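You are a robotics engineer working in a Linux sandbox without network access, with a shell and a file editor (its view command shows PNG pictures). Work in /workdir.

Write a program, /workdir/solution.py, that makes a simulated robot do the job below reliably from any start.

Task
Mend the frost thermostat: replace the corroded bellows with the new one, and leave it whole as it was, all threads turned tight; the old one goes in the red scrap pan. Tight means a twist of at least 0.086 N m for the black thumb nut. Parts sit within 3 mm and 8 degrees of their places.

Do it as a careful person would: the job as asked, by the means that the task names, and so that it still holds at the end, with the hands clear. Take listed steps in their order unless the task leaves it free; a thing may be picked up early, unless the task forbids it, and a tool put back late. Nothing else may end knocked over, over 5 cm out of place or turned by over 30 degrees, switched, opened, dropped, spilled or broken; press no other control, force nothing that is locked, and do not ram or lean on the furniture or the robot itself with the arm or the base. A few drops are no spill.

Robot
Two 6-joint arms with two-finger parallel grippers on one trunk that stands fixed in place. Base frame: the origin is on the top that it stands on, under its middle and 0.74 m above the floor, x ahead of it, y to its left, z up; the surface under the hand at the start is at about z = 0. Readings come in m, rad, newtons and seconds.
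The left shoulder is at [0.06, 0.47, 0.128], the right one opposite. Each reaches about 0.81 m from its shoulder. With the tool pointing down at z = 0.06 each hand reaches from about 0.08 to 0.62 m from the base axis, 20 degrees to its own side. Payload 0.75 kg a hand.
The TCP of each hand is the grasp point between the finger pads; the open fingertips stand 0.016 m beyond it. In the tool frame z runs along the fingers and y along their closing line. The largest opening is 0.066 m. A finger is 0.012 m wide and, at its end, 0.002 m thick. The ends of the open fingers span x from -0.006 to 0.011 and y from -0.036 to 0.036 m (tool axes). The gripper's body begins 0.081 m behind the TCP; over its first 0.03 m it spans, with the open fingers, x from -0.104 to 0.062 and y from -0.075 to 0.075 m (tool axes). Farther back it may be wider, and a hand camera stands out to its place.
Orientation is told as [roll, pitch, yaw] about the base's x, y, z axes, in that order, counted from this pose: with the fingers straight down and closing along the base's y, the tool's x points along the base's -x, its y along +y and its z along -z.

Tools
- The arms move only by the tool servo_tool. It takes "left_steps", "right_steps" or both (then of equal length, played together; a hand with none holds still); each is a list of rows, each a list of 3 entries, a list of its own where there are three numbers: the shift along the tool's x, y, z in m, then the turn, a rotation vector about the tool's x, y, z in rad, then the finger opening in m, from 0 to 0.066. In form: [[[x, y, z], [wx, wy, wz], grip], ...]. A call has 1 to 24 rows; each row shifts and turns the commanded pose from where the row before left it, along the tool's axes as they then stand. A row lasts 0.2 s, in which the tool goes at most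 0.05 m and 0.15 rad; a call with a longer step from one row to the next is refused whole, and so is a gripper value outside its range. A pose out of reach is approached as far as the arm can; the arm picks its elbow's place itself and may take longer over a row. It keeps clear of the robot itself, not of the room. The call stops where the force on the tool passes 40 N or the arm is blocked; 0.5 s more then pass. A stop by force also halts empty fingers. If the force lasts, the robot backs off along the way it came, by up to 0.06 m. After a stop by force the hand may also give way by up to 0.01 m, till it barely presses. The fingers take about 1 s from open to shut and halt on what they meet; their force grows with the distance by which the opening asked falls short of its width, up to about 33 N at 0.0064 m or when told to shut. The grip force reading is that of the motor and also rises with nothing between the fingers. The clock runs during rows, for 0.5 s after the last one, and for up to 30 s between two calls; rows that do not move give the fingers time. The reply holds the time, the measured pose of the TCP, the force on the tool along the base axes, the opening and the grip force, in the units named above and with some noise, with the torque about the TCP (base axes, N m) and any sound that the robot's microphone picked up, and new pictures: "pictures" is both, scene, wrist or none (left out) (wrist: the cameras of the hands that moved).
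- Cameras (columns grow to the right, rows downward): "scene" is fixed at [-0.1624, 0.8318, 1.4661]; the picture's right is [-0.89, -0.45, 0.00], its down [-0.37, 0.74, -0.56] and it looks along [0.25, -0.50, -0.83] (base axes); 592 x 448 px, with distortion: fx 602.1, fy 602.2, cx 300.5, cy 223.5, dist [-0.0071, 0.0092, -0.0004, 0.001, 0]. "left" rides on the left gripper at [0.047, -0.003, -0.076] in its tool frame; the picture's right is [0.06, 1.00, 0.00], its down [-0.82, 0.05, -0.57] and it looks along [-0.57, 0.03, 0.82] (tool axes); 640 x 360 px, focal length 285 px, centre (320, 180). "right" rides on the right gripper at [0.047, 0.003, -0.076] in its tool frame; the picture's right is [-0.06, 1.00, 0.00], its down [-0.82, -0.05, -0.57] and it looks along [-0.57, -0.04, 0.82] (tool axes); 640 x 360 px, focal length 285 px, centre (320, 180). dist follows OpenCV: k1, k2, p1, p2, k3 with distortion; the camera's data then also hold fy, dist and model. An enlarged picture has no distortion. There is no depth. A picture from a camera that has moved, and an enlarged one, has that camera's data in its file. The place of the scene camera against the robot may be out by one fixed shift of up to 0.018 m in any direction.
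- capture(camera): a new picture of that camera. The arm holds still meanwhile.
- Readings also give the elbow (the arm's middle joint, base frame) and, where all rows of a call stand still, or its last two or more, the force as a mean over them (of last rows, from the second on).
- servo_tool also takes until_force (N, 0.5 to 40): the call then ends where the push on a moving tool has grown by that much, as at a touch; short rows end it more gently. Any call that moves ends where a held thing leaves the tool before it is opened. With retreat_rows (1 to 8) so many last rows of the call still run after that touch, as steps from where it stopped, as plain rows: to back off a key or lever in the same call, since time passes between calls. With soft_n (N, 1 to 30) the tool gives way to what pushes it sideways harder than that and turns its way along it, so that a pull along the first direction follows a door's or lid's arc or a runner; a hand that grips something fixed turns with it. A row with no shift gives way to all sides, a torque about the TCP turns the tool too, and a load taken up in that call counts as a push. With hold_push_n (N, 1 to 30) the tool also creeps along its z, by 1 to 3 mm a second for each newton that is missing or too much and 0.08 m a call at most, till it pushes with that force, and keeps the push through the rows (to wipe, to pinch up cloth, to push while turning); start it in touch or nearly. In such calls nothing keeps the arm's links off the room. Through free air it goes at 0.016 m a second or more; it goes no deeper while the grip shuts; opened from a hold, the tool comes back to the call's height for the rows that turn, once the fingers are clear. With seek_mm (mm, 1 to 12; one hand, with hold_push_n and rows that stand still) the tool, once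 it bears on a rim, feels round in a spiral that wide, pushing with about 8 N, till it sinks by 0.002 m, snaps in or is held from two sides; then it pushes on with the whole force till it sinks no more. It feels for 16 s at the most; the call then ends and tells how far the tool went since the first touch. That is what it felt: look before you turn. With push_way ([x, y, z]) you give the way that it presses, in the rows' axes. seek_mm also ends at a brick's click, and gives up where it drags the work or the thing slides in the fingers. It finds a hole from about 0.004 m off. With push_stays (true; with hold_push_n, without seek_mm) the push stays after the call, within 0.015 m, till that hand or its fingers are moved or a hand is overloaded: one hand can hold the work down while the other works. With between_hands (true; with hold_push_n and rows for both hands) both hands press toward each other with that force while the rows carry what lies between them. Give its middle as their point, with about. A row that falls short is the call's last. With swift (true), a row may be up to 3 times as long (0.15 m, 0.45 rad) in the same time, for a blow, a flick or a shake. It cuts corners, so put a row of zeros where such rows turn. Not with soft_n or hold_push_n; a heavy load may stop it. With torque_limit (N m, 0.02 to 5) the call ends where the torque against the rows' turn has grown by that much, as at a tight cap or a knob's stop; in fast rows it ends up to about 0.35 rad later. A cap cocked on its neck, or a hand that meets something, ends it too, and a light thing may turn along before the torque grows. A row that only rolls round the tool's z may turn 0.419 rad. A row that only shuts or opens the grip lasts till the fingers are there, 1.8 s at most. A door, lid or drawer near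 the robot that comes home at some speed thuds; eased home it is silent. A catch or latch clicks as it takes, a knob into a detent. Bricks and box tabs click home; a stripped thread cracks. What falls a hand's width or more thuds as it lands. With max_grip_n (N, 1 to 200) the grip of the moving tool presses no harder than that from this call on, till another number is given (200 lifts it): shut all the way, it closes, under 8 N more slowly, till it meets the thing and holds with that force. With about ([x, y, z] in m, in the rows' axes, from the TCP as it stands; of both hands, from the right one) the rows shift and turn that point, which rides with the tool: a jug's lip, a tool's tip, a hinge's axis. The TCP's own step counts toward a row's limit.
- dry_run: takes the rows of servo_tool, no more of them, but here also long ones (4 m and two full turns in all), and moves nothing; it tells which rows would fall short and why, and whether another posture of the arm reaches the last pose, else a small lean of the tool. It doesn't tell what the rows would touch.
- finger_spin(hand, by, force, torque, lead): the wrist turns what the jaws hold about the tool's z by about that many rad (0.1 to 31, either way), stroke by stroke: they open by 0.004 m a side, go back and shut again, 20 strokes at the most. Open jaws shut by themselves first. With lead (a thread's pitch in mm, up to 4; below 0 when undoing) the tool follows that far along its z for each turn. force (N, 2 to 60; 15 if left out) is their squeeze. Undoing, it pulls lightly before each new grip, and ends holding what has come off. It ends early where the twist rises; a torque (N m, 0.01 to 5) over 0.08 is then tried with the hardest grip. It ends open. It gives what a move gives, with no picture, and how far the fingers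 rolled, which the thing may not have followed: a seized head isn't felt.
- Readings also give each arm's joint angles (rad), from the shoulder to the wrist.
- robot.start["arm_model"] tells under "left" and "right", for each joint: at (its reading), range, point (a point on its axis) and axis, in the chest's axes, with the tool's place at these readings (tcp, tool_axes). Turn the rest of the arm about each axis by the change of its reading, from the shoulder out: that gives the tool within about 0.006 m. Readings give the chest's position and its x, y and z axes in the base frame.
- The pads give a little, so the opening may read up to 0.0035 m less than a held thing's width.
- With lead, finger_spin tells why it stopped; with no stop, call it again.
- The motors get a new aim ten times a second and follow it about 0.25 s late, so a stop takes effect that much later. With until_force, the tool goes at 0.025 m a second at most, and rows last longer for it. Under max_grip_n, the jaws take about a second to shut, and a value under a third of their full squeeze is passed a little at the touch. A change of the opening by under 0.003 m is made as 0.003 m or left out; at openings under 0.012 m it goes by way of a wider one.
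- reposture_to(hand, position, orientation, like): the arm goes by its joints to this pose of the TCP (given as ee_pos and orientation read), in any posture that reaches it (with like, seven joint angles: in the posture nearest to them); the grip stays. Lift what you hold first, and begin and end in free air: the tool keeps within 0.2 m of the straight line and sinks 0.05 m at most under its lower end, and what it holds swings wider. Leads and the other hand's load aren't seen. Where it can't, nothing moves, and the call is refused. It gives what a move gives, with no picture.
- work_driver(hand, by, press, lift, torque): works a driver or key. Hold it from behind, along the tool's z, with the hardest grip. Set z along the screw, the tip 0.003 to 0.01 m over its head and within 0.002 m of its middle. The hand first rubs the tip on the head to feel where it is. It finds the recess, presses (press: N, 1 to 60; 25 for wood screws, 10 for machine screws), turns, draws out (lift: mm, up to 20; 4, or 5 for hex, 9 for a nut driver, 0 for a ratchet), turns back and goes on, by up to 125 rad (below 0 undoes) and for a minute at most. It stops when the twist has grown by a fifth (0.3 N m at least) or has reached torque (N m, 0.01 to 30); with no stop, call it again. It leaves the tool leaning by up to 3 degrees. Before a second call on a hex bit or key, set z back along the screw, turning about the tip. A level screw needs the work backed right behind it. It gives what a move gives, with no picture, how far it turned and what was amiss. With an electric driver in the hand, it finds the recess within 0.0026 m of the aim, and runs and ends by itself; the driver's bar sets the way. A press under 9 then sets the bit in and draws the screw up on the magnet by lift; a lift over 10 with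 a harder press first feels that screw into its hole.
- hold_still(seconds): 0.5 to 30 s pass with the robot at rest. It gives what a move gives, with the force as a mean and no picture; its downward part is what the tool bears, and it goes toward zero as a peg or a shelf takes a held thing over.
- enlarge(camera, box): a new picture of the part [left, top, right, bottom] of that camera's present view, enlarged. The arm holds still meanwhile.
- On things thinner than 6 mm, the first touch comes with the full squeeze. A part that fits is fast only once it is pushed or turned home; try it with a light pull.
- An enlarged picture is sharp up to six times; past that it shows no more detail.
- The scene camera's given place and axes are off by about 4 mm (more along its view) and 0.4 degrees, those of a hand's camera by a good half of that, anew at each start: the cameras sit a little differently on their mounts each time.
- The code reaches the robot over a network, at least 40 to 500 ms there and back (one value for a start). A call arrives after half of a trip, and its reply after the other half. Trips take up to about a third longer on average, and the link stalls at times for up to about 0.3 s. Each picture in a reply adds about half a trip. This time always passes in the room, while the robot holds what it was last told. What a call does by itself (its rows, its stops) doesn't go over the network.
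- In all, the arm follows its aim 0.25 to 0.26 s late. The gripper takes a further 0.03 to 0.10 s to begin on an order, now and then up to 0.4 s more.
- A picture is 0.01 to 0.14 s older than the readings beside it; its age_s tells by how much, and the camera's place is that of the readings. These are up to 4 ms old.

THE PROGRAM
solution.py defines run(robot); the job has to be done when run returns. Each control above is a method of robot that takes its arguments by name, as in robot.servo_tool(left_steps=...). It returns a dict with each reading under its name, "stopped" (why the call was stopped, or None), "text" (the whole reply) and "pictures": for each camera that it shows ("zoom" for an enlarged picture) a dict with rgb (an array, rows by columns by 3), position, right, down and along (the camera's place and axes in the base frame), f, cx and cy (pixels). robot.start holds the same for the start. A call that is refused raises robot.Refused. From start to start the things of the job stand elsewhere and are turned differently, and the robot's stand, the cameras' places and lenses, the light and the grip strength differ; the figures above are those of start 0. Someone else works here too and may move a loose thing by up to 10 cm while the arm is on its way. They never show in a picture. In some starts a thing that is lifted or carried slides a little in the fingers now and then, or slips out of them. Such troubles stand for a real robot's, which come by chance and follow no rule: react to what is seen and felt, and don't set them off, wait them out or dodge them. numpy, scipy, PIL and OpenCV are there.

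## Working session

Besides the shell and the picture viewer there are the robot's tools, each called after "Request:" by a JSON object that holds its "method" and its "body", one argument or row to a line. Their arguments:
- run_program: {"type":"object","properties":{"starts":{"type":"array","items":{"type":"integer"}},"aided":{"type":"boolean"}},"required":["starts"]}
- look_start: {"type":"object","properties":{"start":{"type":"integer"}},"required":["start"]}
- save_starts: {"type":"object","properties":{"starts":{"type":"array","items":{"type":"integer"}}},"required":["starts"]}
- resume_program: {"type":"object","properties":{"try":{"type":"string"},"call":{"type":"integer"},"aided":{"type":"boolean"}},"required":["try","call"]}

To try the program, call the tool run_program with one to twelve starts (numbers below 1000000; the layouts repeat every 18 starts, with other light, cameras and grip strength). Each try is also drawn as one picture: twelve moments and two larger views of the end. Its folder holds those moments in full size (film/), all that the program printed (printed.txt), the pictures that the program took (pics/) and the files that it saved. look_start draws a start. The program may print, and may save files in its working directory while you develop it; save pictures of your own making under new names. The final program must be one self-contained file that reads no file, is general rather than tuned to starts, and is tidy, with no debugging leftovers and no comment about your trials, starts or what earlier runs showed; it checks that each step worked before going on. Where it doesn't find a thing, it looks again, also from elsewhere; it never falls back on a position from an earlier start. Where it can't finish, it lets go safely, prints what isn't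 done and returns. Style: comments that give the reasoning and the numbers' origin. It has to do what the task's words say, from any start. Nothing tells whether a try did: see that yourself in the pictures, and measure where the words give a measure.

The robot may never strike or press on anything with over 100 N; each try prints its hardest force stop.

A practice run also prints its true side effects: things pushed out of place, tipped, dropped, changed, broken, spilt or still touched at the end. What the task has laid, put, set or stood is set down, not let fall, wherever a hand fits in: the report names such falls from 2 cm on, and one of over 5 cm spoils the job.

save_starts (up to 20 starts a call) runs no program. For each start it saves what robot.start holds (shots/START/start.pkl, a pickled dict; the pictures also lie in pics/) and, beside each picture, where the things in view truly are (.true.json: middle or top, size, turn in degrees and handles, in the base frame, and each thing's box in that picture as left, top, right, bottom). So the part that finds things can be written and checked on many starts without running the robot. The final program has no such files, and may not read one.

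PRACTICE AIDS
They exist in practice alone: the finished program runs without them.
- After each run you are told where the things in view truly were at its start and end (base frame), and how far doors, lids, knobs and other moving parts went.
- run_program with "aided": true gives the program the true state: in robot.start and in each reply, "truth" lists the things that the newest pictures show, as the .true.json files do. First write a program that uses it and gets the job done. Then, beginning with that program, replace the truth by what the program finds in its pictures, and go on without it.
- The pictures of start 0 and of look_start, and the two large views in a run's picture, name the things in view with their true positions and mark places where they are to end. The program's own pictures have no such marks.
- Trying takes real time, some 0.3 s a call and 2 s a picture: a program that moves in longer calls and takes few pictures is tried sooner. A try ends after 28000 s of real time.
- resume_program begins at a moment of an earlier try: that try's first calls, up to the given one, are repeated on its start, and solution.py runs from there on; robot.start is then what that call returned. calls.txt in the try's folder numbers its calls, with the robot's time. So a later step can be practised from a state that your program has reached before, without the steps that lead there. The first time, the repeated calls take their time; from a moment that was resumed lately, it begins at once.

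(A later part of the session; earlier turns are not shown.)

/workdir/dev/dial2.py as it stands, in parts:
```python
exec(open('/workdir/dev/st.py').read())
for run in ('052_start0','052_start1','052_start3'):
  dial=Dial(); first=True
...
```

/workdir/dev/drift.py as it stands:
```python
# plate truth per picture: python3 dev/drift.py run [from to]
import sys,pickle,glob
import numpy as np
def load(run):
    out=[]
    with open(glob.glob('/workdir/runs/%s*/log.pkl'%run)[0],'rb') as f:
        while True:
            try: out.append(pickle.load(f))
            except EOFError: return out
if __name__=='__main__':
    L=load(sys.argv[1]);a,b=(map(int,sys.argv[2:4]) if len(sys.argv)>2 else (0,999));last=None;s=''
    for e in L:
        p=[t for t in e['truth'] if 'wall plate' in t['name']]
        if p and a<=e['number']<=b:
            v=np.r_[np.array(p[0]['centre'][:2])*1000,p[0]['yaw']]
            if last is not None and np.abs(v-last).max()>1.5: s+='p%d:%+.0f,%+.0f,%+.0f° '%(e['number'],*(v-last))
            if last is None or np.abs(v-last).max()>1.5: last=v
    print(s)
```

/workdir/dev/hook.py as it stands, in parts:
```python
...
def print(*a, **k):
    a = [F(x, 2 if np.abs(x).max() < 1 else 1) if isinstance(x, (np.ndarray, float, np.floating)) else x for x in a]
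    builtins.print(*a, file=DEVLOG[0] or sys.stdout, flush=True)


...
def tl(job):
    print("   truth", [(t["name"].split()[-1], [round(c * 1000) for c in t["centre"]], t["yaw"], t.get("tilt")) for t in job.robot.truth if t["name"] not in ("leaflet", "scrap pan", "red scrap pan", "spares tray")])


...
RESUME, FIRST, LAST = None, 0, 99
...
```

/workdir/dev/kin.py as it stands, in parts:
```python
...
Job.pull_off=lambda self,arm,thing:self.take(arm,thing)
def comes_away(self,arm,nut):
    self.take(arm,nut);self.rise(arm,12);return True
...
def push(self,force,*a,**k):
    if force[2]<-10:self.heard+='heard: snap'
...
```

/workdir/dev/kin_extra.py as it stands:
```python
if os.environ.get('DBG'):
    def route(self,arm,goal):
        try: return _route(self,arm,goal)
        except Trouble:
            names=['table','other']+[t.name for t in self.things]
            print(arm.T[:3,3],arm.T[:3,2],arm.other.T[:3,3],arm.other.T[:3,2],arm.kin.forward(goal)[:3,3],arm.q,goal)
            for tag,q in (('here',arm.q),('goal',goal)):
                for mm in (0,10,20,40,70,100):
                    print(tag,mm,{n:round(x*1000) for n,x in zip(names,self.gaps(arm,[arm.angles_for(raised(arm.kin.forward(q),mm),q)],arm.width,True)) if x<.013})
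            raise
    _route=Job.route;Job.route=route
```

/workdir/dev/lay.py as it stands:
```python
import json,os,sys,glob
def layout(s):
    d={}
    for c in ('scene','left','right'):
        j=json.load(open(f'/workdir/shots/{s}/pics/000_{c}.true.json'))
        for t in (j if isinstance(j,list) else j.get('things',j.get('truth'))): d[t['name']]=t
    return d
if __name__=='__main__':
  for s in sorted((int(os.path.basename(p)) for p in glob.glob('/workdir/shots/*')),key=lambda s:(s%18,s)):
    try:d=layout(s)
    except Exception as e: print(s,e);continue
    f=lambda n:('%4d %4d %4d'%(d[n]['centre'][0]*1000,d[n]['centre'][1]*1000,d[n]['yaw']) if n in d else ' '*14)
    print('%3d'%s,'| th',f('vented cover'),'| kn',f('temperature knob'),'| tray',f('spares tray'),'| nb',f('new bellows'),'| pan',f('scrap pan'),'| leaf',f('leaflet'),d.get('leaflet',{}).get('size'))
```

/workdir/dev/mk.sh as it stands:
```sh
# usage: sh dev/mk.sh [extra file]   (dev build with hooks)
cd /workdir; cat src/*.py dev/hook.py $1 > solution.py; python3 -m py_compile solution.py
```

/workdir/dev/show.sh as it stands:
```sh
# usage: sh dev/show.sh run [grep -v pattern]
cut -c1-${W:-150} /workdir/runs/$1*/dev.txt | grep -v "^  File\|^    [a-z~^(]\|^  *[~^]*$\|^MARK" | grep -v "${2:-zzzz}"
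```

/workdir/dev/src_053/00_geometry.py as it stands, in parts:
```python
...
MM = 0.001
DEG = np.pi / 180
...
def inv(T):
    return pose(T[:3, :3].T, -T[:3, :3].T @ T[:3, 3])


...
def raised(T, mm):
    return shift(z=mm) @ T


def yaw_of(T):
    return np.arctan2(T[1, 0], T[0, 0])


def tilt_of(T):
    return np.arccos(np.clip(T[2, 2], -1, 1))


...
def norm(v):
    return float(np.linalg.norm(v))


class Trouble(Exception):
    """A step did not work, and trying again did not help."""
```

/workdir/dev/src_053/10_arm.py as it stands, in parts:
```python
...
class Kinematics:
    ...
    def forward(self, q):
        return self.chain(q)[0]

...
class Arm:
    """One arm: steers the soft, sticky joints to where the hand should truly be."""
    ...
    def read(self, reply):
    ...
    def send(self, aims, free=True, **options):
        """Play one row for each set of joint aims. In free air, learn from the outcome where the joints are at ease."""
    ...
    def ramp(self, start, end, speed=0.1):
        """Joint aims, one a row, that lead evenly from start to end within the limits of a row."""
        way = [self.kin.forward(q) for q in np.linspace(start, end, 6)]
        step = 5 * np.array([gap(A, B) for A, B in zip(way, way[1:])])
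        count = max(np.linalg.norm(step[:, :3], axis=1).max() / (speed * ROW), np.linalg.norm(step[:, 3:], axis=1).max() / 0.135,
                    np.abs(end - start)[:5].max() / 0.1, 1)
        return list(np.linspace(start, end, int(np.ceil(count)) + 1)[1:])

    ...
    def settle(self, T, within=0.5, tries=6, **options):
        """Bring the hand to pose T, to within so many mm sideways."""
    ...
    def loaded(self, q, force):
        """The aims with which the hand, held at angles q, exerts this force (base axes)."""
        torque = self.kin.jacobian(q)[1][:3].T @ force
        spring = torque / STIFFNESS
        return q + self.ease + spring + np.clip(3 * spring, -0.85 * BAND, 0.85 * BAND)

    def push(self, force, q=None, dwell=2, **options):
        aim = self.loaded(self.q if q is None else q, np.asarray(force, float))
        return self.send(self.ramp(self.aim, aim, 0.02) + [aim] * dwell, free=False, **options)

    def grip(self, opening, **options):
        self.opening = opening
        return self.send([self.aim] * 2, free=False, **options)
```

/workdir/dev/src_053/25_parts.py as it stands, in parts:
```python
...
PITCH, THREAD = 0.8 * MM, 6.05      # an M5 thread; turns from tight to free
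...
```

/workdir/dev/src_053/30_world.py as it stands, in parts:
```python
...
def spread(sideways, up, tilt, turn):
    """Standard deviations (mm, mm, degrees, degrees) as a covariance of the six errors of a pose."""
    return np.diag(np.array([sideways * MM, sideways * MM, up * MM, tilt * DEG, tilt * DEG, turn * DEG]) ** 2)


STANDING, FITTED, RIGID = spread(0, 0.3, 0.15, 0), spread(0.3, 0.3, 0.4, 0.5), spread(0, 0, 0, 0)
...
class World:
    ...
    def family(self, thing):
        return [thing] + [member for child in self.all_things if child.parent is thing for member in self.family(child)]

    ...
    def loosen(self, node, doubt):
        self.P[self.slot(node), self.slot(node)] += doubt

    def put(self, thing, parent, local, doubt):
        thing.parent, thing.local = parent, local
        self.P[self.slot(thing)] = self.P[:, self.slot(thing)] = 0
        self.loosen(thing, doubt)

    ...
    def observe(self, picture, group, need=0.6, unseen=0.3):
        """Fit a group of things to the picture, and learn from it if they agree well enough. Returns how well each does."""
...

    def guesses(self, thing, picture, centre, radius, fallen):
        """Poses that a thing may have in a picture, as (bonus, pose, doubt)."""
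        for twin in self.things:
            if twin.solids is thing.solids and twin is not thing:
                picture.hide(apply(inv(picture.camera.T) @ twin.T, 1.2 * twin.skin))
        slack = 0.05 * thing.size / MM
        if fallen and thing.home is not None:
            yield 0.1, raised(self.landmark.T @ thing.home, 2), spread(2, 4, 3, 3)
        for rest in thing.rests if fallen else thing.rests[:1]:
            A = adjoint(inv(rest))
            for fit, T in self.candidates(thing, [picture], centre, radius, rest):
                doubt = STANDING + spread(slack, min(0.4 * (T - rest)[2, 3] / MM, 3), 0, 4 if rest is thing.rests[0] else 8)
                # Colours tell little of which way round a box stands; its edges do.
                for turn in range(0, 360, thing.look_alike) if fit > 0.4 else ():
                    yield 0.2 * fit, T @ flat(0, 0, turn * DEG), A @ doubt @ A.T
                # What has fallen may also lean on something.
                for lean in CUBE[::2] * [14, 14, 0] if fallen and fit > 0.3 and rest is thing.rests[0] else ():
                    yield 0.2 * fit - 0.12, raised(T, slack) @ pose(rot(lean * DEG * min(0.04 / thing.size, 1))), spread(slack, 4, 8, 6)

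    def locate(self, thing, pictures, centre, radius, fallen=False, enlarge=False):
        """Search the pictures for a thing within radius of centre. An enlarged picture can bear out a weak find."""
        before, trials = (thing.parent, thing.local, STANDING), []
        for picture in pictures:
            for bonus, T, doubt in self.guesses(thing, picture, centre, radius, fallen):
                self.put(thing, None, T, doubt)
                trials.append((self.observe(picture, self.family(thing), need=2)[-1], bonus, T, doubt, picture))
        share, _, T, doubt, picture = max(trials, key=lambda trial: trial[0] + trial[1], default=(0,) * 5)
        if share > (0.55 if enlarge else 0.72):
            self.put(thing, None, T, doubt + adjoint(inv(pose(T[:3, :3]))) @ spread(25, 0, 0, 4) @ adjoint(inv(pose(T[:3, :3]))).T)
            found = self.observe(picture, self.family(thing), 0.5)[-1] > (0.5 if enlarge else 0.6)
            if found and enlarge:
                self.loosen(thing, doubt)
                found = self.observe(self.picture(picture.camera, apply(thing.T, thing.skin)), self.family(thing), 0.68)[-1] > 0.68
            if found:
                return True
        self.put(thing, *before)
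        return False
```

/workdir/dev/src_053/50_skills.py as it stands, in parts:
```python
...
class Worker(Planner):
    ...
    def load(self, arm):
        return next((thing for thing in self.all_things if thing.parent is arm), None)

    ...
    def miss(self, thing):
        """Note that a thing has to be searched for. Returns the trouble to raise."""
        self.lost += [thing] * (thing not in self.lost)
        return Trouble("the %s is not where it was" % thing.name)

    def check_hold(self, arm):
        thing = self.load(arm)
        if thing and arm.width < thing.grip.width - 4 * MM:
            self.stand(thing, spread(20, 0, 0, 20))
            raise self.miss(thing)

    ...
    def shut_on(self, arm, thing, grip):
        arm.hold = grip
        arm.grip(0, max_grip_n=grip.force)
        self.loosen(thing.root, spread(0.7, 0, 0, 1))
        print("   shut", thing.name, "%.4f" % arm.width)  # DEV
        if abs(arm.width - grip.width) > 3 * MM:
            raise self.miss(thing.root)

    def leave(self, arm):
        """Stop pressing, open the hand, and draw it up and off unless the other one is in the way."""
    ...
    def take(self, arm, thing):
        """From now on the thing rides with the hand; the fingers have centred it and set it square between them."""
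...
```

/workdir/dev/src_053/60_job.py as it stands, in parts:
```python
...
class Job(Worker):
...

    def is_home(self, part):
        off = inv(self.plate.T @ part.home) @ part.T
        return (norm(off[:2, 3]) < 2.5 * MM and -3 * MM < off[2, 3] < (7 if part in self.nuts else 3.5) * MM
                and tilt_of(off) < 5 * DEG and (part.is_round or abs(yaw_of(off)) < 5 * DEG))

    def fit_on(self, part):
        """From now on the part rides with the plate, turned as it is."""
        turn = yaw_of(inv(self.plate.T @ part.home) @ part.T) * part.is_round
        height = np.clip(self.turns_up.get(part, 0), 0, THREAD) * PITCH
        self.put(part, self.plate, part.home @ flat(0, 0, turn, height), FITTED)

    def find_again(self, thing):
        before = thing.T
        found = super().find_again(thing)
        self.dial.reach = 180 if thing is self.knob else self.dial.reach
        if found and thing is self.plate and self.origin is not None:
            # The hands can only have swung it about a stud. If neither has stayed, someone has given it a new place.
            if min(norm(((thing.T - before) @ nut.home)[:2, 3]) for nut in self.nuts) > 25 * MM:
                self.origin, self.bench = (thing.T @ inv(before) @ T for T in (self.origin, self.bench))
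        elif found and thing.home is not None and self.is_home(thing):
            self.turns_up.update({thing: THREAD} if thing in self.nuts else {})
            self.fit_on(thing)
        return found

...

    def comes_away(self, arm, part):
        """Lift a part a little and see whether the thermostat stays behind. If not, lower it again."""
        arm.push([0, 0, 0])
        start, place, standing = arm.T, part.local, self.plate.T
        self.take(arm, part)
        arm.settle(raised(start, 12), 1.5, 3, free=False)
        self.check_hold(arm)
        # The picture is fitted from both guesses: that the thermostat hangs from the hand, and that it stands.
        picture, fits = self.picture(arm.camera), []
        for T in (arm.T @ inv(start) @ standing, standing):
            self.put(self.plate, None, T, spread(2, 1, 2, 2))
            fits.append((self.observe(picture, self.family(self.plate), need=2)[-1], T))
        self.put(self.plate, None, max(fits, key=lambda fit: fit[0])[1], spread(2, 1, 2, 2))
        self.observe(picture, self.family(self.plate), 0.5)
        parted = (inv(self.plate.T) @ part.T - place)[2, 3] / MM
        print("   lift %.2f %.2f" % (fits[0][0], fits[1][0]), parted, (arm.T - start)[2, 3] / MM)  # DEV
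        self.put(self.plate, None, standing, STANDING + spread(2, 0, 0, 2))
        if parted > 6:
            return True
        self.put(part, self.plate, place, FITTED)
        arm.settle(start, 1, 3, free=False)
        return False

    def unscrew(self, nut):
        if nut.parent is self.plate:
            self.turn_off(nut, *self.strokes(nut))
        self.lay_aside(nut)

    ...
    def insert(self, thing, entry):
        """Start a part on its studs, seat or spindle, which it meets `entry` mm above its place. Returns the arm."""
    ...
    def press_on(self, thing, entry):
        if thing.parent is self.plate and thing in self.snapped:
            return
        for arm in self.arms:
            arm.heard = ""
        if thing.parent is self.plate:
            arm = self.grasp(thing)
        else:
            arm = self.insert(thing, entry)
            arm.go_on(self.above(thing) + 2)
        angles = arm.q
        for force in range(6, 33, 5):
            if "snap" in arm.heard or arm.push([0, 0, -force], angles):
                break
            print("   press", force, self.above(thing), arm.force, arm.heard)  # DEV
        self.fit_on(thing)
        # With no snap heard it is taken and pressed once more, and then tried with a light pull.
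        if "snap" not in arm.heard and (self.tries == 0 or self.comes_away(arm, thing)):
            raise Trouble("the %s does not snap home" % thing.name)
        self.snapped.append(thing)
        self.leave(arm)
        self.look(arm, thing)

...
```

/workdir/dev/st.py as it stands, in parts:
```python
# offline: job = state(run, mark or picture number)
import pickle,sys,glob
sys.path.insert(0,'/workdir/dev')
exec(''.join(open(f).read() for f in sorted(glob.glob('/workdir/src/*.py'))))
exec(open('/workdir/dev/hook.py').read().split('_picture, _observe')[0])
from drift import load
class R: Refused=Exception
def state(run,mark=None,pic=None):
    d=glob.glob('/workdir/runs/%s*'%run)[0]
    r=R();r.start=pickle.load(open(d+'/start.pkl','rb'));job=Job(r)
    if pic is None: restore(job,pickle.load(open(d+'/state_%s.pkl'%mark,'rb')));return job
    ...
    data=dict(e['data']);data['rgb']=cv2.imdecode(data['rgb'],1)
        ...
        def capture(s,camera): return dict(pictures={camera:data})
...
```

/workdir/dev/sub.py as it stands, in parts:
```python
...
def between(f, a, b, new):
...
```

View /tmp/m.png

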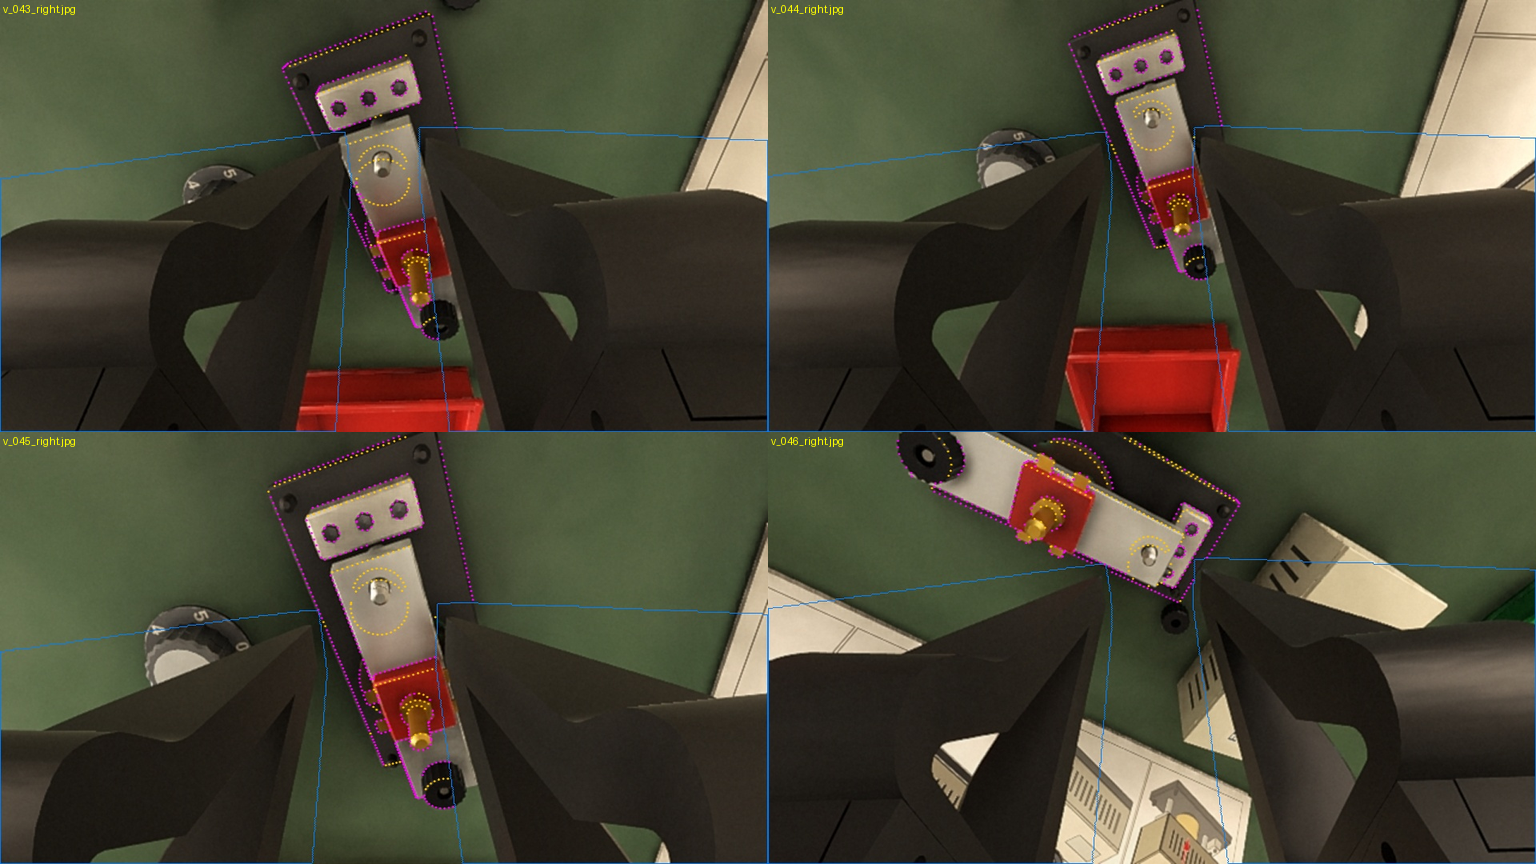

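```bash
cd /workdir; W=150 sh dev/show.sh 053_start3 "^  p[0-9]*.* 0\.[789][0-9] \|^  p[0-9]*.* 1\.00 \|hover\|come_down\|shut\|stroke [1-5]" | tail -110
```

```text
STEP 0 find the things real 0
  p3 c7 r leafle 0.63 n=64 d=1.1,-0.8,-0.3 0.3 
STEP 1 see them from close by real 24
STEP 2 take off the knob real 75
   pull 6 -3.1,4.0,-16.8 -3.4,-2.4,14.0 0.12 0.03 0.06
   pull 10 2.6,-4.1,-15.6 4.3,4.4,21.8 0.18 0.03 0.06
   [56] servo_tool None | heard: pop
   pull 14 -4.5,8.1,-12.4 2.3,4.4,27.6 5.9 0.03 0.06
   dial 0 0.89 -0.17 1515
     lower -> 1.1,-1.5,0.5 -0.17,0.07,0.04 F -1.0,-2.6,10.7
   dial 0 0.88 -0.21 2056
STEP 3 take off the cover real 281
   [83] servo_tool None | heard: pop
   pull 6 2.4,1.8,-6.8 -2.1,1.6,14.6 2.2 0.06 0.00
     lower -> 0.57,0.89,0.74 0.13,0.16,-0.29 F 5.5,2.8,11.3
STEP 4 undo one nut real 416
   stroke 0.12 -2.5,4.9,17.0 -0.28,-0.12,-0.02 -1.0,-0.1,21.1 0.0140 strayed 0.37,0.26 0.17
   stroke 6.51 2.5,-3.1,13.2 0.13,-0.03,-0.07 0.0,0.2,19.7 0.0138 strayed -0.1,2.8 0.71
   lift 0.54 0.94 10.2 10.5
  p44 c207 l thermo 0.65 n=34 d=0.1,-0.6,0.0 1.2 e -0,-0,-0 -1
     lower -> 0.3,1.5,-0.6 0.22,-0.28,0.25 F 0.5,-0.6,12.8
STEP 5 undo the other nut real 763
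   stroke 0.12 0.8,0.8,19.8 0.23,0.01,-0.08 -0.1,0.2,20.4 0.0138 strayed 1.8,4.6 -0.27
   stroke 0.97 4.0,6.3,15.5 -0.23,0.37,-0.12 -0.3,0.1,19.9 0.0138 strayed 2.9,4.7 -0.85
   stroke 6.48 -2.2,-4.0,8.9 0.41,-0.02,-0.06 -0.6,0.6,19.7 0.0138 strayed 2.9,0.7 -0.26
   lift 0.40 0.89 8.6 8.9
     lower -> 0.18,0.49,-0.30 -0.00,-0.07,0.15 F -1.5,-1.3,10.8
STEP 6 take off the bridge real 1174
     lower -> -1.2,2.3,0.2 0.66,-0.08,0.39 F 1.1,0.4,11.3
STEP 7 put the old bellows in the pan real 1216
     lower -> -1.6,1.3,-1.0 0.24,0.28,-0.19 F -0.7,0.2,15.2
STEP 8 seat the new bellows real 1263
   insert 0.4,-0.0,2.4 -0.34,-0.18,-0.22 F 1.1,-3.3,4.1
   seated -0.72 2.7,-4.3,9.9
   placed 0.98 0.37,0.10,0.42 -0.8,0.3,59.8
STEP 9 put the bridge back real 1317
   [371] reposture_to None | 
   insert 0.7,-0.4,10.1 -0.13,0.03,-0.10 F 2.2,2.8,2.6
   seated -0.86 2.7,5.1,11.6
   placed 0.95 -0.12,0.53,-0.70 -1.0,-0.1,-0.3
STEP 10 screw on one nut real 1376
   insert 0.2,-0.0,3.1 -0.03,0.10,-0.04 F 2.2,-4.0,10.9
   stroke 0.39 1.8,-2.3,12.8 0.15,0.08,0.07 -0.3,0.2,19.5 0.0138 strayed 0.5,1.5 -0.31
   stroke 0.28 -2.8,6.7,16.7 -0.29,-0.11,0.05 -0.0,-0.5,20.0 0.0138 strayed 0.4,2.2 0.10
   stroke 0.18 3.8,-6.1,22.5 0.19,0.15,0.02 0.4,-0.3,19.9 0.0138 strayed -0.0,2.0 0.07
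   stroke 0.07 3.7,-6.6,22.3 0.25,0.22,0.17 0.6,-0.1,19.4 0.0138 strayed -0.0,1.8 -0.06
   [507] servo_tool stopped in row 6 (left hand): the torque grew by the amount asked; the commanded pose is now the measured one | stopped in row 6 (
   stroke 0.05 -3.0,5.4,-0.5 -0.06,-0.26,-0.05 0.5,-0.1,19.4 0.0138 strayed -0.4,1.7 0.24
   [510] servo_tool stopped in row 3 (left hand): the torque grew by the amount asked; the commanded pose is now the measured one | stopped in row 3 (
   stroke 0.04 -2.3,4.4,-1.0 -0.03,-0.17,-0.10 0.5,0.0,19.4 0.0138 strayed -0.3,1.7 -0.03
STEP 11 screw on the other nut real 1708
   insert 0.8,0.2,2.8 0.24,-0.38,0.32 F 1.0,2.7,7.3
   stroke 0.39 3.5,3.1,12.8 -0.06,0.12,-0.02 0.7,0.4,19.6 0.0140 strayed 0.8,2.4 -0.56
   stroke 0.28 2.8,3.8,18.6 0.09,-0.11,0.06 -1.8,0.1,20.0 0.0138 strayed 0.29,0.44 0.17
   stroke 0.17 -1.9,-4.3,16.8 0.24,-0.21,0.10 -1.8,0.1,19.8 0.0138 strayed 0.02,0.81 -0.56
   stroke 0.07 1.7,1.7,18.9 0.06,-0.06,0.12 -1.9,-0.2,19.5 0.0138 strayed 0.5,1.2 0.28
   [633] servo_tool stopped in row 8 (right hand): the torque grew by the amount asked; the commanded pose is now the measured one | stopped in row 8 
   stroke 0.04 1.1,2.2,1.8 -0.12,-0.11,-0.03 -1.8,-0.5,18.8 0.0140 strayed -0.1,1.3 -0.63
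   [636] servo_tool stopped in row 3 (right hand): the torque grew by the amount asked; the commanded pose is now the measured one | stopped in row 3 
   stroke 0.03 -0.50,0.20,0.50 0.04,-0.12,-0.09 -2.1,-0.3,18.9 0.0140 strayed -0.6,1.3 0.19
STEP 12 put the cover back real 2067
   insert 0.9,0.8,5.5 0.05,-0.21,0.30 F 0.0,-1.0,4.9
   press 6 0.81 4.5,-7.3,13.1 
   [668] servo_tool None | heard: snap
   press 11 0.24 0.5,0.9,12.0 heard: snap
STEP 13 put the knob back real 2157
   dial -1 0.79 -0.15 2098
   dial 0 0.73 -0.20 1365
  p148 c682 r knob 0.63 n=188 d=0.0,0.2,-0.2 0.2 e -0,1,-0 -1
   dial 0 0.75 -0.20 1359
  p149 c684 r knob 0.61 n=189 d=0.0,0.0,-0.0 0.1 e 1,-0,0 -2
   dial 0 0.75 -0.19 1355
  p150 c689 r knob FAIL 0.53 n=191 d=-0.0,0.0,-0.0 0.0 e 0,0,0 -1
   dial -1 0.54 -0.17 1278
   insert 0.3,2.7,0.3 2.8,-1.1,-1.1 F 0.8,1.7,4.2
   press 6 -1.2 1.1,0.1,11.5 
   press 11 -1.3 4.4,6.5,17.9 
   press 16 -1.3 2.1,-0.2,20.6 
   press 21 -1.6 6.0,5.7,27.6 
   [695] servo_tool None | heard: snap
   press 26 -3.4 9.2,11.5,31.4 heard: snap
STEP 14 leave the thermostat where it stood real 2254
   [700] reposture_to None | 
   truth [('plate', [319, 7, 25], -67.0, 0), ('bellows', [322, 0, 22], -63.0, 0), ('bridge', [322, 0, 50], -67.0, 0), ('cover', [319, 7, 34], -66.0, 0
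END calls 702 pictures 151 real 2261
```

```bash
cd /workdir; W=130 sh dev/show.sh 053_start10 "^  p[0-9]*.* 0\.[789][0-9] \|^  p[0-9]*.* 1\.00 \|hover\|come_down\|shut\|stroke [1-5]\|dial\|lower" | tail -110
```

```text
STEP 0 find the things real 0
  p2 c7 l leafle FAIL 0.47 n=167 d=-0.0,-0.0,-0.0 0.0 e -35,-34,0 1
STEP 1 see them from close by real 63
STEP 2 take off the knob real 132
   pull 6 -0.4,2.6,-22.3 -1.1,2.3,11.9 0.08 0.03 0.06
   [69] servo_tool None | heard: pop
   pull 10 -1.4,5.0,-11.4 0.0,3.7,20.3 5.5 0.03 0.06
STEP 3 take off the cover real 379
   [100] servo_tool None | heard: pop
   pull 6 -0.7,-1.8,-7.3 0.7,-5.6,15.5 2.4 0.06 0.00
STEP 4 undo one nut real 516
   stroke 0.12 0.1,-3.7,20.9 -0.01,0.04,-0.06 0.2,0.1,20.5 0.0137 strayed -0.3,-4.9 0.19
   stroke 6.40 1.9,-7.7,15.0 0.31,-0.01,-0.03 0.5,-0.1,19.8 0.0137 strayed -1.4,-1.4 -0.07
   lift 0.53 0.93 12.0 12.4
STEP 5 undo the other nut real 935
   stroke 0.12 0.9,-7.7,21.0 -0.01,0.06,-0.03 0.9,0.3,19.9 0.0141 strayed -2.8,0.5 0.43
   stroke 6.52 1.2,-7.4,14.7 0.18,-0.06,-0.07 0.4,-0.1,20.0 0.0137 strayed -0.3,1.9 0.04
   lift 0.52 0.90 10.0 10.1
STEP 6 take off the bridge real 1357
STEP 7 put the old bellows in the pan real 1404
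STEP 8 seat the new bellows real 1451
   insert -0.23,0.01,0.24 -0.68,0.41,-0.07 F 0.3,-2.2,4.5
   seated -0.78 0.5,-3.7,13.2
   placed 0.97 -0.25,-0.11,0.68 -0.3,-0.7,119.9
STEP 9 put the bridge back real 1507
   insert 0.2,-0.4,9.9 -0.25,-0.11,-0.07 F -0.5,-2.3,5.1
   seated -0.91 -2.2,-3.8,13.6
  p94 c422 l thermo FAIL 0.53 n=405 d=0.0,0.0,-0.0 0.0 e -3,-5,0 0
   placed 0.92 -0.76,-0.07,-0.74 -0.03,0.46,-0.28
STEP 10 screw on one nut real 1579
  p96 c430 l thermo 0.66 n=16 d=-0.1,-0.0,-0.1 0.1 e -4,0,0 0
   insert 0.3,0.2,3.3 -0.07,0.01,0.05 F -0.1,1.2,11.2
   stroke 0.36 -0.7,3.0,12.2 0.07,-0.16,0.02 0.8,0.2,19.8 0.0141 strayed 0.9,8.0 0.29
   stroke 0.25 -0.8,7.8,14.4 -0.31,-0.15,0.01 0.2,-0.3,20.6 0.0137 strayed -1.0,8.8 0.27
   stroke 0.14 0.2,-1.0,16.9 -0.39,0.14,0.10 0.5,-0.3,20.3 0.0137 strayed -1.8,8.9 0.08
   stroke 0.03 1.0,-8.3,20.3 0.39,0.15,0.21 0.6,-0.0,20.0 0.0137 strayed -2.0,9.4 -0.13
   [524] servo_tool stopped in row 3 (left hand): the torque grew by the amount asked; the commanded pose is now the measured one 
   stroke 0.03 0.2,1.9,0.5 -0.03,0.04,-0.13 0.5,0.0,19.9 0.0137 strayed -1.9,9.8 -0.17
   [527] servo_tool stopped in row 3 (left hand): the torque grew by the amount asked; the commanded pose is now the measured one 
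   stroke 0.03 -0.50,0.20,-0.70 0.03,0.08,-0.14 0.5,-0.1,20.0 0.0137 strayed -1.9,10.0 -0.22
STEP 11 screw on the other nut real 1913
   insert 0.4,-0.3,3.3 0.09,-0.31,0.12 F 1.4,-2.6,5.2
   stroke 0.40 -0.6,-1.4,12.7 0.31,-0.09,0.04 -0.6,0.0,19.7 0.0137 strayed -8.5,14.7 0.41
   stroke 0.29 -1.7,2.7,17.6 -0.04,0.02,0.00 0.4,-0.0,20.0 0.0137 strayed -6.5,12.4 0.15
   stroke 0.19 0.3,-2.5,16.1 -0.28,0.16,0.08 0.3,0.1,19.9 0.0137 strayed -6.3,12.4 -0.16
   stroke 0.08 0.7,-3.8,15.6 -0.23,0.11,0.09 0.2,0.0,20.0 0.0137 strayed -6.5,13.0 0.01
   [638] servo_tool stopped in row 12 (left hand): the torque grew by the amount asked; the commanded pose is now the measured one
   stroke 0.03 0.7,6.0,-3.2 -0.40,-0.02,0.01 0.1,0.0,19.8 0.0137 strayed -6.5,13.8 -0.52
   [641] servo_tool stopped in row 3 (left hand): the torque grew by the amount asked; the commanded pose is now the measured one 
   stroke 0.03 -0.6,6.6,-3.3 -0.40,-0.02,-0.01 0.0,0.1,19.7 0.0137 strayed -6.7,14.6 -0.13
STEP 12 put the cover back real 2414
  p149 c661 r cover 0.69 n=143 d=0.1,-0.1,-0.4 0.6 e -2,-0,0 0
   insert -0.2,-0.4,8.6 -0.04,0.20,-0.08 F 1.3,2.5,3.2
   [674] servo_tool None | heard: snap
   press 6 0.43 1.8,15.7,14.0 heard: snap
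STEP 13 put the knob back real 2510
  p156 c692 l knob 0.68 n=158 d=0.2,0.1,-0.3 0.3 e -4,0,0 -0
  p157 c696 l knob 0.67 n=156 d=0.1,0.1,-0.2 0.2 e -3,-0,0 0
   insert 1.6,1.0,9.3 0.14,-0.36,-0.03 F 0.8,-4.3,19.4
   insert 0.4,0.2,7.4 0.07,-0.61,0.02 F -0.8,-4.7,16.8
   insert 2.3,-0.1,8.5 0.21,-0.92,-0.09 F 0.5,-4.4,18.9
   insert 1.8,1.7,8.7 0.18,-0.20,-0.06 F 2.0,-3.8,18.9
   insert 0.2,0.3,1.5 0.20,-0.37,0.20 F -1.2,-2.6,5.7
   press 6 -0.66 -0.4,6.0,10.0 
   press 11 -0.85 0.4,-5.0,15.6 
   press 16 -1.1 -1.0,3.4,17.9 
   press 21 -1.2 0.2,0.0,24.3 
   [732] servo_tool None | heard: snap
   press 26 -2.0 1.6,-7.0,30.6 heard: snap
STEP 14 leave the thermostat where it stood real 2718
   truth [('plate', [95, 51, 25], -86.0, 0), ('bellows', [95, 43, 22], -23.0, 0), ('bridge', [95, 43, 50], -87.0, 0), ('cover', [9
END calls 748 pictures 165 real 2761
```

```bash
cd /workdir; cat > dev/lift1.py <<'E'
exec(open('/workdir/dev/st.py').read())
import re
for run in ('052_start0','052_start1','052_start3','053_start3','053_start10','053_start13'):
    L=open(glob.glob('/workdir/runs/%s*/dev.txt'%run)[0]).read().split('\n')
    for i,l in enumerate(L):
        if l.startswith('   lift'):
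            n=int(re.match(r'  p(\d+)',L[i-1]).group(1))
            j0,p0=state(run,pic=n-1); job,p=state(run,pic=n); arm=p.camera.parent
            a0=j0.arms[job.arms.index(arm)]; start=arm.kin.forward(a0.q+arm.offset); standing=job.plate.T
            out=[]
            for T,d in ((arm.T@inv(start)@standing,spread(2,1,2,2)),(arm.T@inv(start)@standing,spread(1,1,1,1)),(standing,spread(2,1,2,2)),(standing,STANDING+spread(1.5,0,0,1.5))):
                job.put(job.plate,None,T,d); out.append(job.observe(p,job.family(job.plate),need=2)[-1])
            builtins.print(run,n,l,np.round(out,2))
E
OMP_NUM_THREADS=1 python3 dev/lift1.py
```

```text
052_start0 35    lift 0.37 0.91 12.4 12.4 [0.37 0.38 0.91 0.91]
052_start0 48    lift 0.30 0.85 11.7 12.4 [0.3  0.39 0.85 0.76]
052_start0 76    lift 0.90 0.95 1.1 5.4 [0.9  0.89 0.95 0.73]
052_start0 95    lift 0.81 0.86 0.18 5.3 [0.8  0.8  0.86 0.66]
052_start1 29    lift 0.56 0.94 12.0 11.7 [0.54 0.59 0.94 0.94]
052_start1 42    lift 0.27 0.89 14.2 14.3 [0.12 0.39 0.89 0.89]
052_start1 74    lift 0.92 0.65 0.00 9.5 [0.92 0.67 0.69 0.27]
052_start1 95    lift 0.83 0.61 -0.96 8.9 [0.83 0.81 0.89 0.53]
052_start3 32    lift 0.47 0.94 11.1 11.4 [0.47 0.46 0.94 0.94]
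052_start3 51    lift 0.26 0.77 9.6 10.2 [0.26 0.55 0.77 0.77]
052_start3 81    lift 0.84 0.59 0.27 8.5 [0.84 0.84 0.54 0.35]
053_start3 43    lift 0.54 0.94 10.2 10.5 [0.34 0.35 0.94 0.94]
053_start3 65    lift 0.40 0.89 8.6 8.9 [0.52 0.54 0.89 0.89]
053_start10 51    lift 0.53 0.93 12.0 12.4 [0.53 0.54 0.93 0.93]
053_start10 73    lift 0.52 0.90 10.0 10.1 [0.52 0.56 0.9  0.9 ]
053_start13 42    lift 0.86 0.83 2.6 10.9 [0.86 0.87 0.83 0.89]
```

```bash
cd /workdir; python3 - <<'E'
import sys; sys.path.insert(0,'/workdir/dev'); from sub import *
between('60','    def comes_away(','    def unscrew(','''    def comes_away(self, arm, part):
        """Lift a part a little and see whether the thermostat stays behind. If not, lower it again."""
        arm.push([0, 0, 0])
        start, place, standing = arm.T, part.local, self.plate.T
        self.take(arm, part)
        for height in (12, 26):
            arm.settle(raised(start, height), 1.5, 3, free=False)
            self.check_hold(arm)
            # The picture is fitted from both guesses: that the thermostat hangs from the hand, and that it stands.
            picture, fits = self.picture(arm.camera), []
            for T, doubt in ((arm.T @ inv(start) @ standing, spread(2, 1, 2, 2)), (standing, STANDING + spread(1.5, 0, 0, 1.5))):
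                self.put(self.plate, None, T, doubt)
                fits.append(self.observe(picture, self.family(self.plate), need=2)[-1])
            print("   lift %.2f %.2f" % tuple(fits), (arm.T - start)[2, 3] / MM)  # DEV
            if abs(fits[1] - fits[0]) > 0.2 and max(fits) > 0.7:
                break
        if fits[1] > max(fits[0] - 0.1, 0.55):
            return True
        self.put(part, self.plate, place, FITTED)
        self.loosen(self.plate, spread(2, 0, 0, 3))
        arm.settle(start, 1, 3, free=False)
        return False

''')
between('60','    def is_home(','    def fit_on(','''    def is_home(self, part):
        """A nut cannot lie that near its stud without being on it, if only on the tip."""
        off = inv(self.plate.T @ part.home) @ part.T
        aside, up, tilt = (6, 11, 20) if part in self.nuts else (2.5, 3.5, 5)
        return (norm(off[:2, 3]) < aside * MM and -3 * MM < off[2, 3] < up * MM and tilt_of(off) < tilt * DEG
                and (part.is_round or abs(yaw_of(off)) < 5 * DEG))

''')
sub('60','''        before = thing.T
        found''','''        before, was_on = thing.T, thing.parent is self.plate
        found''')
sub('60','''            self.turns_up.update({thing: THREAD} if thing in self.nuts else {})
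''','''            if thing in self.nuts and not was_on:
                self.turns_up[thing] = THREAD
''')
sub('50','''        if abs(arm.width - grip.width) > 3 * MM:
            raise self.miss(thing.root)
''','''        if abs(arm.width - grip.width) > 3 * MM:
            trouble = self.miss(thing.root)
            raise self.miss(thing) if thing.is_round and arm.width < 8 * MM else trouble     # a small part may have fallen off
''')
sub('30','''        slack = 0.05 * thing.size / MM
        if fallen and thing.home is not None:
''','''        slack = 0.05 * thing.size / MM
        if fallen:
            yield 0.1, last, STANDING + spread(4, 0, 0, 4)
        if fallen and thing.home is not None:
''')
sub('30','def guesses(self, thing, picture, centre, radius, fallen):','def guesses(self, thing, picture, centre, radius, fallen, last):')
sub('30','''        before, trials = (thing.parent, thing.local, STANDING), []
''','''        before, last, trials = (thing.parent, thing.local, STANDING), thing.T, []
''')
sub('30','self.guesses(thing, picture, centre, radius, fallen):','self.guesses(thing, picture, centre, radius, fallen, last):')
sub('10','''    def push(self, force, q=None, dwell=2, **options):
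        aim = self.loaded(self.q if q is None else q, np.asarray(force, float))
        return self.send(self.ramp(self.aim, aim, 0.02) + [aim] * dwell, free=False, **options)''','''    def push(self, force, q=None, speed=0.02):
        aim = self.loaded(self.q if q is None else q, np.asarray(force, float))
        return self.send(self.ramp(self.aim, aim, speed) + [aim] * 2, free=False)''')
sub('60','''        for force in range(6, 33, 5):
            if "snap" in arm.heard or arm.push([0, 0, -force], angles):
                break
''','''        # The robot stops at a reading of 40 N, which friction lets it reach at about 32. More takes a brief, brisk push.
        for force in (6, 11, 16, 21, 26, 31, 45):
            if "snap" in arm.heard:
                break
            arm.push([0, 0, -force], angles, 0.02 if force < 40 else 0.1)
''')
E
grep -n "dwell=\|push(" src/*.py | grep push | grep -v "def " | grep dwell
cat > dev/drop.py <<'E'


# ---- emulated slip-outs
import os, random
DROP_STARTS = globals().get("DROP_STARTS", ())
_start = int(os.getcwd().split("start")[-1]) if "start" in os.getcwd() else -1
_dropped, _job, _rng = set(), [None], random.Random(_start)
_send, _travel, _attempt = Arm.send, Worker.travel, Worker.attempt


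def attempt_(self, step):
    _job[0] = self; self.step_no = getattr(self, "step_no", FIRST - 1) + 1
    return _attempt(self, step)


def travel_(self, arm, angles, opening=None):
    arm.may_drop = self.load(arm) is not None and _start in DROP_STARTS and self.step_no not in _dropped and self.step_no in DROP_STARTS[_start]
    try: return _travel(self, arm, angles, opening)
    finally: arm.may_drop = False


def send_(self, aims, free=True, **options):
    if getattr(self, "may_drop", False) and len(aims) > 4:
        job = _job[0]; _dropped.add(job.step_no); self.may_drop = False
        _send(self, aims[:_rng.randint(1, len(aims) - 2)], free, **options)
        print("   DROP", job.load(self).name, "at", job.load(self).T[:3, 3] / MM, "on plate", (inv(job.plate.T) @ job.load(self).T)[:3, 3] / MM)
        z = [[0, 0, 0], [0, 0, 0]]
        self.robot.servo_tool(**{self.name + "_steps": [z + [min(self.width + 0.008, 0.066)], z + [min(self.width + 0.008, 0.066)], z + [0.0]]})
        job.robot.capture(camera="scene"); tl(job)
        raise Trouble("something has slipped from the %s hand" % self.name)
    return _send(self, aims, free, **options)


Arm.send, Worker.travel, Worker.attempt = send_, travel_, attempt_


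def extra(job):
    job.robot.capture(camera="scene"); tl(job); print("cpu", time.process_time())
E
cat > dev/r2.py <<'E'
DROP_STARTS = {101: (2, 3, 4, 6, 7), 104: (5, 8, 9, 10, 12, 13)}
E
cat dev/r2.py dev/drop.py > /tmp/x.py; sh dev/mk.sh /tmp/x.py; OMP_NUM_THREADS=1 python3 dev/kin.py 1 | cut -c1-300;  python3 dev/lay.py | head -3 >/dev/null
```

```text
1 19s kR(6) x38 t30/24 | PkL85 | bR(6) x26 t30/45 | PcR95 | nR321 | PtR75 | nR321 | PtR67 | PbR121 | FcR t0 | FnR t12 | FbR t0 | FtR t0 | nR321 | FtR t0 | nR321 | FcR t0 | FkR t0
```

Request:
{"method": "run_program", "body": {
  "starts": [101,104,13],
  "aided": true
}}

```text
start 101: the program ran to its end; ended at 806 s after 434 calls; force stops 7, the hardest at 44 N; side effects: fr bridge is still touched; fr cover is still touched; picture: runs/054_start101/film.png
truly, at the start (base frame, m): thermostat wall plate middle [0.303, -0.076, 0.025], turned -116.0 degrees; new bellows middle [0.255, 0.163, 0.015], turned -92.0 degrees; vented cover middle [0.303, -0.076, 0.034], turned -116.0 degrees; temperature knob middle [0.299, -0.083, 0.067], turned -116.0 degrees; red scrap pan top [0.29, -0.37, 0.004], turned -90.0 degrees; scrap pan middle [0.29, -0.37, 0.015], turned -90.0 degrees; leaflet middle [0.551, -0.139, 0.133], turned -103.0 degrees; spares tray middle [0.255, 0.163, 0.012], turned -92.0 degrees
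truly, at the end (base frame, m): thermostat wall plate middle [0.293, -0.074, 0.025], turned -116.0 degrees; new bellows middle [0.255, 0.163, 0.015], turned -92.0 degrees; switch bridge middle [0.29, -0.081, 0.051], turned -116.0 degrees; vented cover middle [0.293, -0.074, 0.034], turned -116.0 degrees; temperature knob middle [0.402, -0.1, 0.01], turned -65.0 degrees; red scrap pan top [0.29, -0.37, 0.004], turned -90.0 degrees; spares tray middle [0.255, 0.163, 0.012], turned -92.0 degrees; leaflet middle [0.551, -0.139, 0.133], turned -103.0 degrees; scrap pan middle [0.29, -0.37, 0.015], turned -90.0 degrees
EXC <run_path>.Trouble: the cover does not come off

start 104: the program ran to its end; ended at 1160 s after 569 calls; force stops 0; side effects: fr nut0 is still touched; picture: runs/054_start104/film.png
truly, at the start (base frame, m): thermostat wall plate middle [0.287, 0.075, 0.025], turned -112.0 degrees; new bellows middle [0.076, 0.241, 0.015], turned -69.0 degrees; vented cover middle [0.287, 0.075, 0.034], turned -112.0 degrees; temperature knob middle [0.284, 0.067, 0.067], turned -112.0 degrees; red scrap pan top [0.14, -0.17, 0.004], turned -90.0 degrees; leaflet middle [0.529, 0.179, 0.133], turned -92.0 degrees; scrap pan middle [0.14, -0.17, 0.015], turned -90.0 degrees; spares tray middle [0.076, 0.241, 0.012], turned -69.0 degrees
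truly, at the end (base frame, m): thermostat wall plate middle [0.285, 0.073, 0.025], turned -113.0 degrees; new bellows middle [0.282, 0.065, 0.022], turned -124.0 degrees; switch bridge middle [0.282, 0.066, 0.051], turned 67.0 degrees; black thumb nut middle [0.334, 0.158, 0.035], turned -101.0 degrees; black thumb nut middle [0.237, -0.013, 0.005], turned 29.0 degrees; vented cover middle [0.196, 0.088, 0.024], turned -112.0 degrees; temperature knob middle [0.359, 0.024, 0.01], turned -111.0 degrees; corroded bellows middle [0.15, -0.169, 0.015], turned -29.0 degrees; red scrap pan top [0.14, -0.17, 0.004], turned -90.0 degrees; scrap pan middle [0.14, -0.17, 0.015], turned -90.0 degrees; leaflet middle [0.529, 0.179, 0.133], turned -92.0 degrees; spares tray middle [0.076, 0.241, 0.012], turned -69.0 degrees
EXC <run_path>.Trouble: there is no room to put down the thumb nut

start 13: the program ran to its end; ended at 1308 s after 652 calls; force stops 0; side effects: none; picture: runs/054_start13/film.png
truly, at the start (base frame, m): thermostat wall plate middle [0.26, -0.099, 0.025], turned -76.0 degrees; new bellows middle [0.159, 0.18, 0.015], turned -76.0 degrees; vented cover middle [0.26, -0.099, 0.034], turned -76.0 degrees; temperature knob middle [0.262, -0.107, 0.067], turned -76.0 degrees; red scrap pan top [0.24, -0.32, 0.004], turned -90.0 degrees; scrap pan middle [0.24, -0.32, 0.015], turned -90.0 degrees; leaflet middle [0.477, -0.041, 0.133], turned -85.0 degrees
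truly, at the end (base frame, m): thermostat wall plate middle [0.247, -0.108, 0.025], turned -80.0 degrees; new bellows middle [0.248, -0.116, 0.022], turned -159.0 degrees; switch bridge middle [0.248, -0.115, 0.05], turned -81.0 degrees; black thumb nut middle [0.242, -0.078, 0.046], turned -129.0 degrees; black thumb nut middle [0.254, -0.153, 0.046], turned -63.0 degrees; vented cover middle [0.247, -0.108, 0.034], turned -80.0 degrees; temperature knob middle [0.248, -0.116, 0.067], turned -80.0 degrees; corroded bellows middle [0.238, -0.322, 0.015], turned -90.0 degrees; red scrap pan top [0.24, -0.32, 0.004], turned -90.0 degrees; scrap pan middle [0.24, -0.32, 0.015], turned -90.0 degrees; spares tray middle [0.159, 0.18, 0.012], turned -76.0 degrees
```

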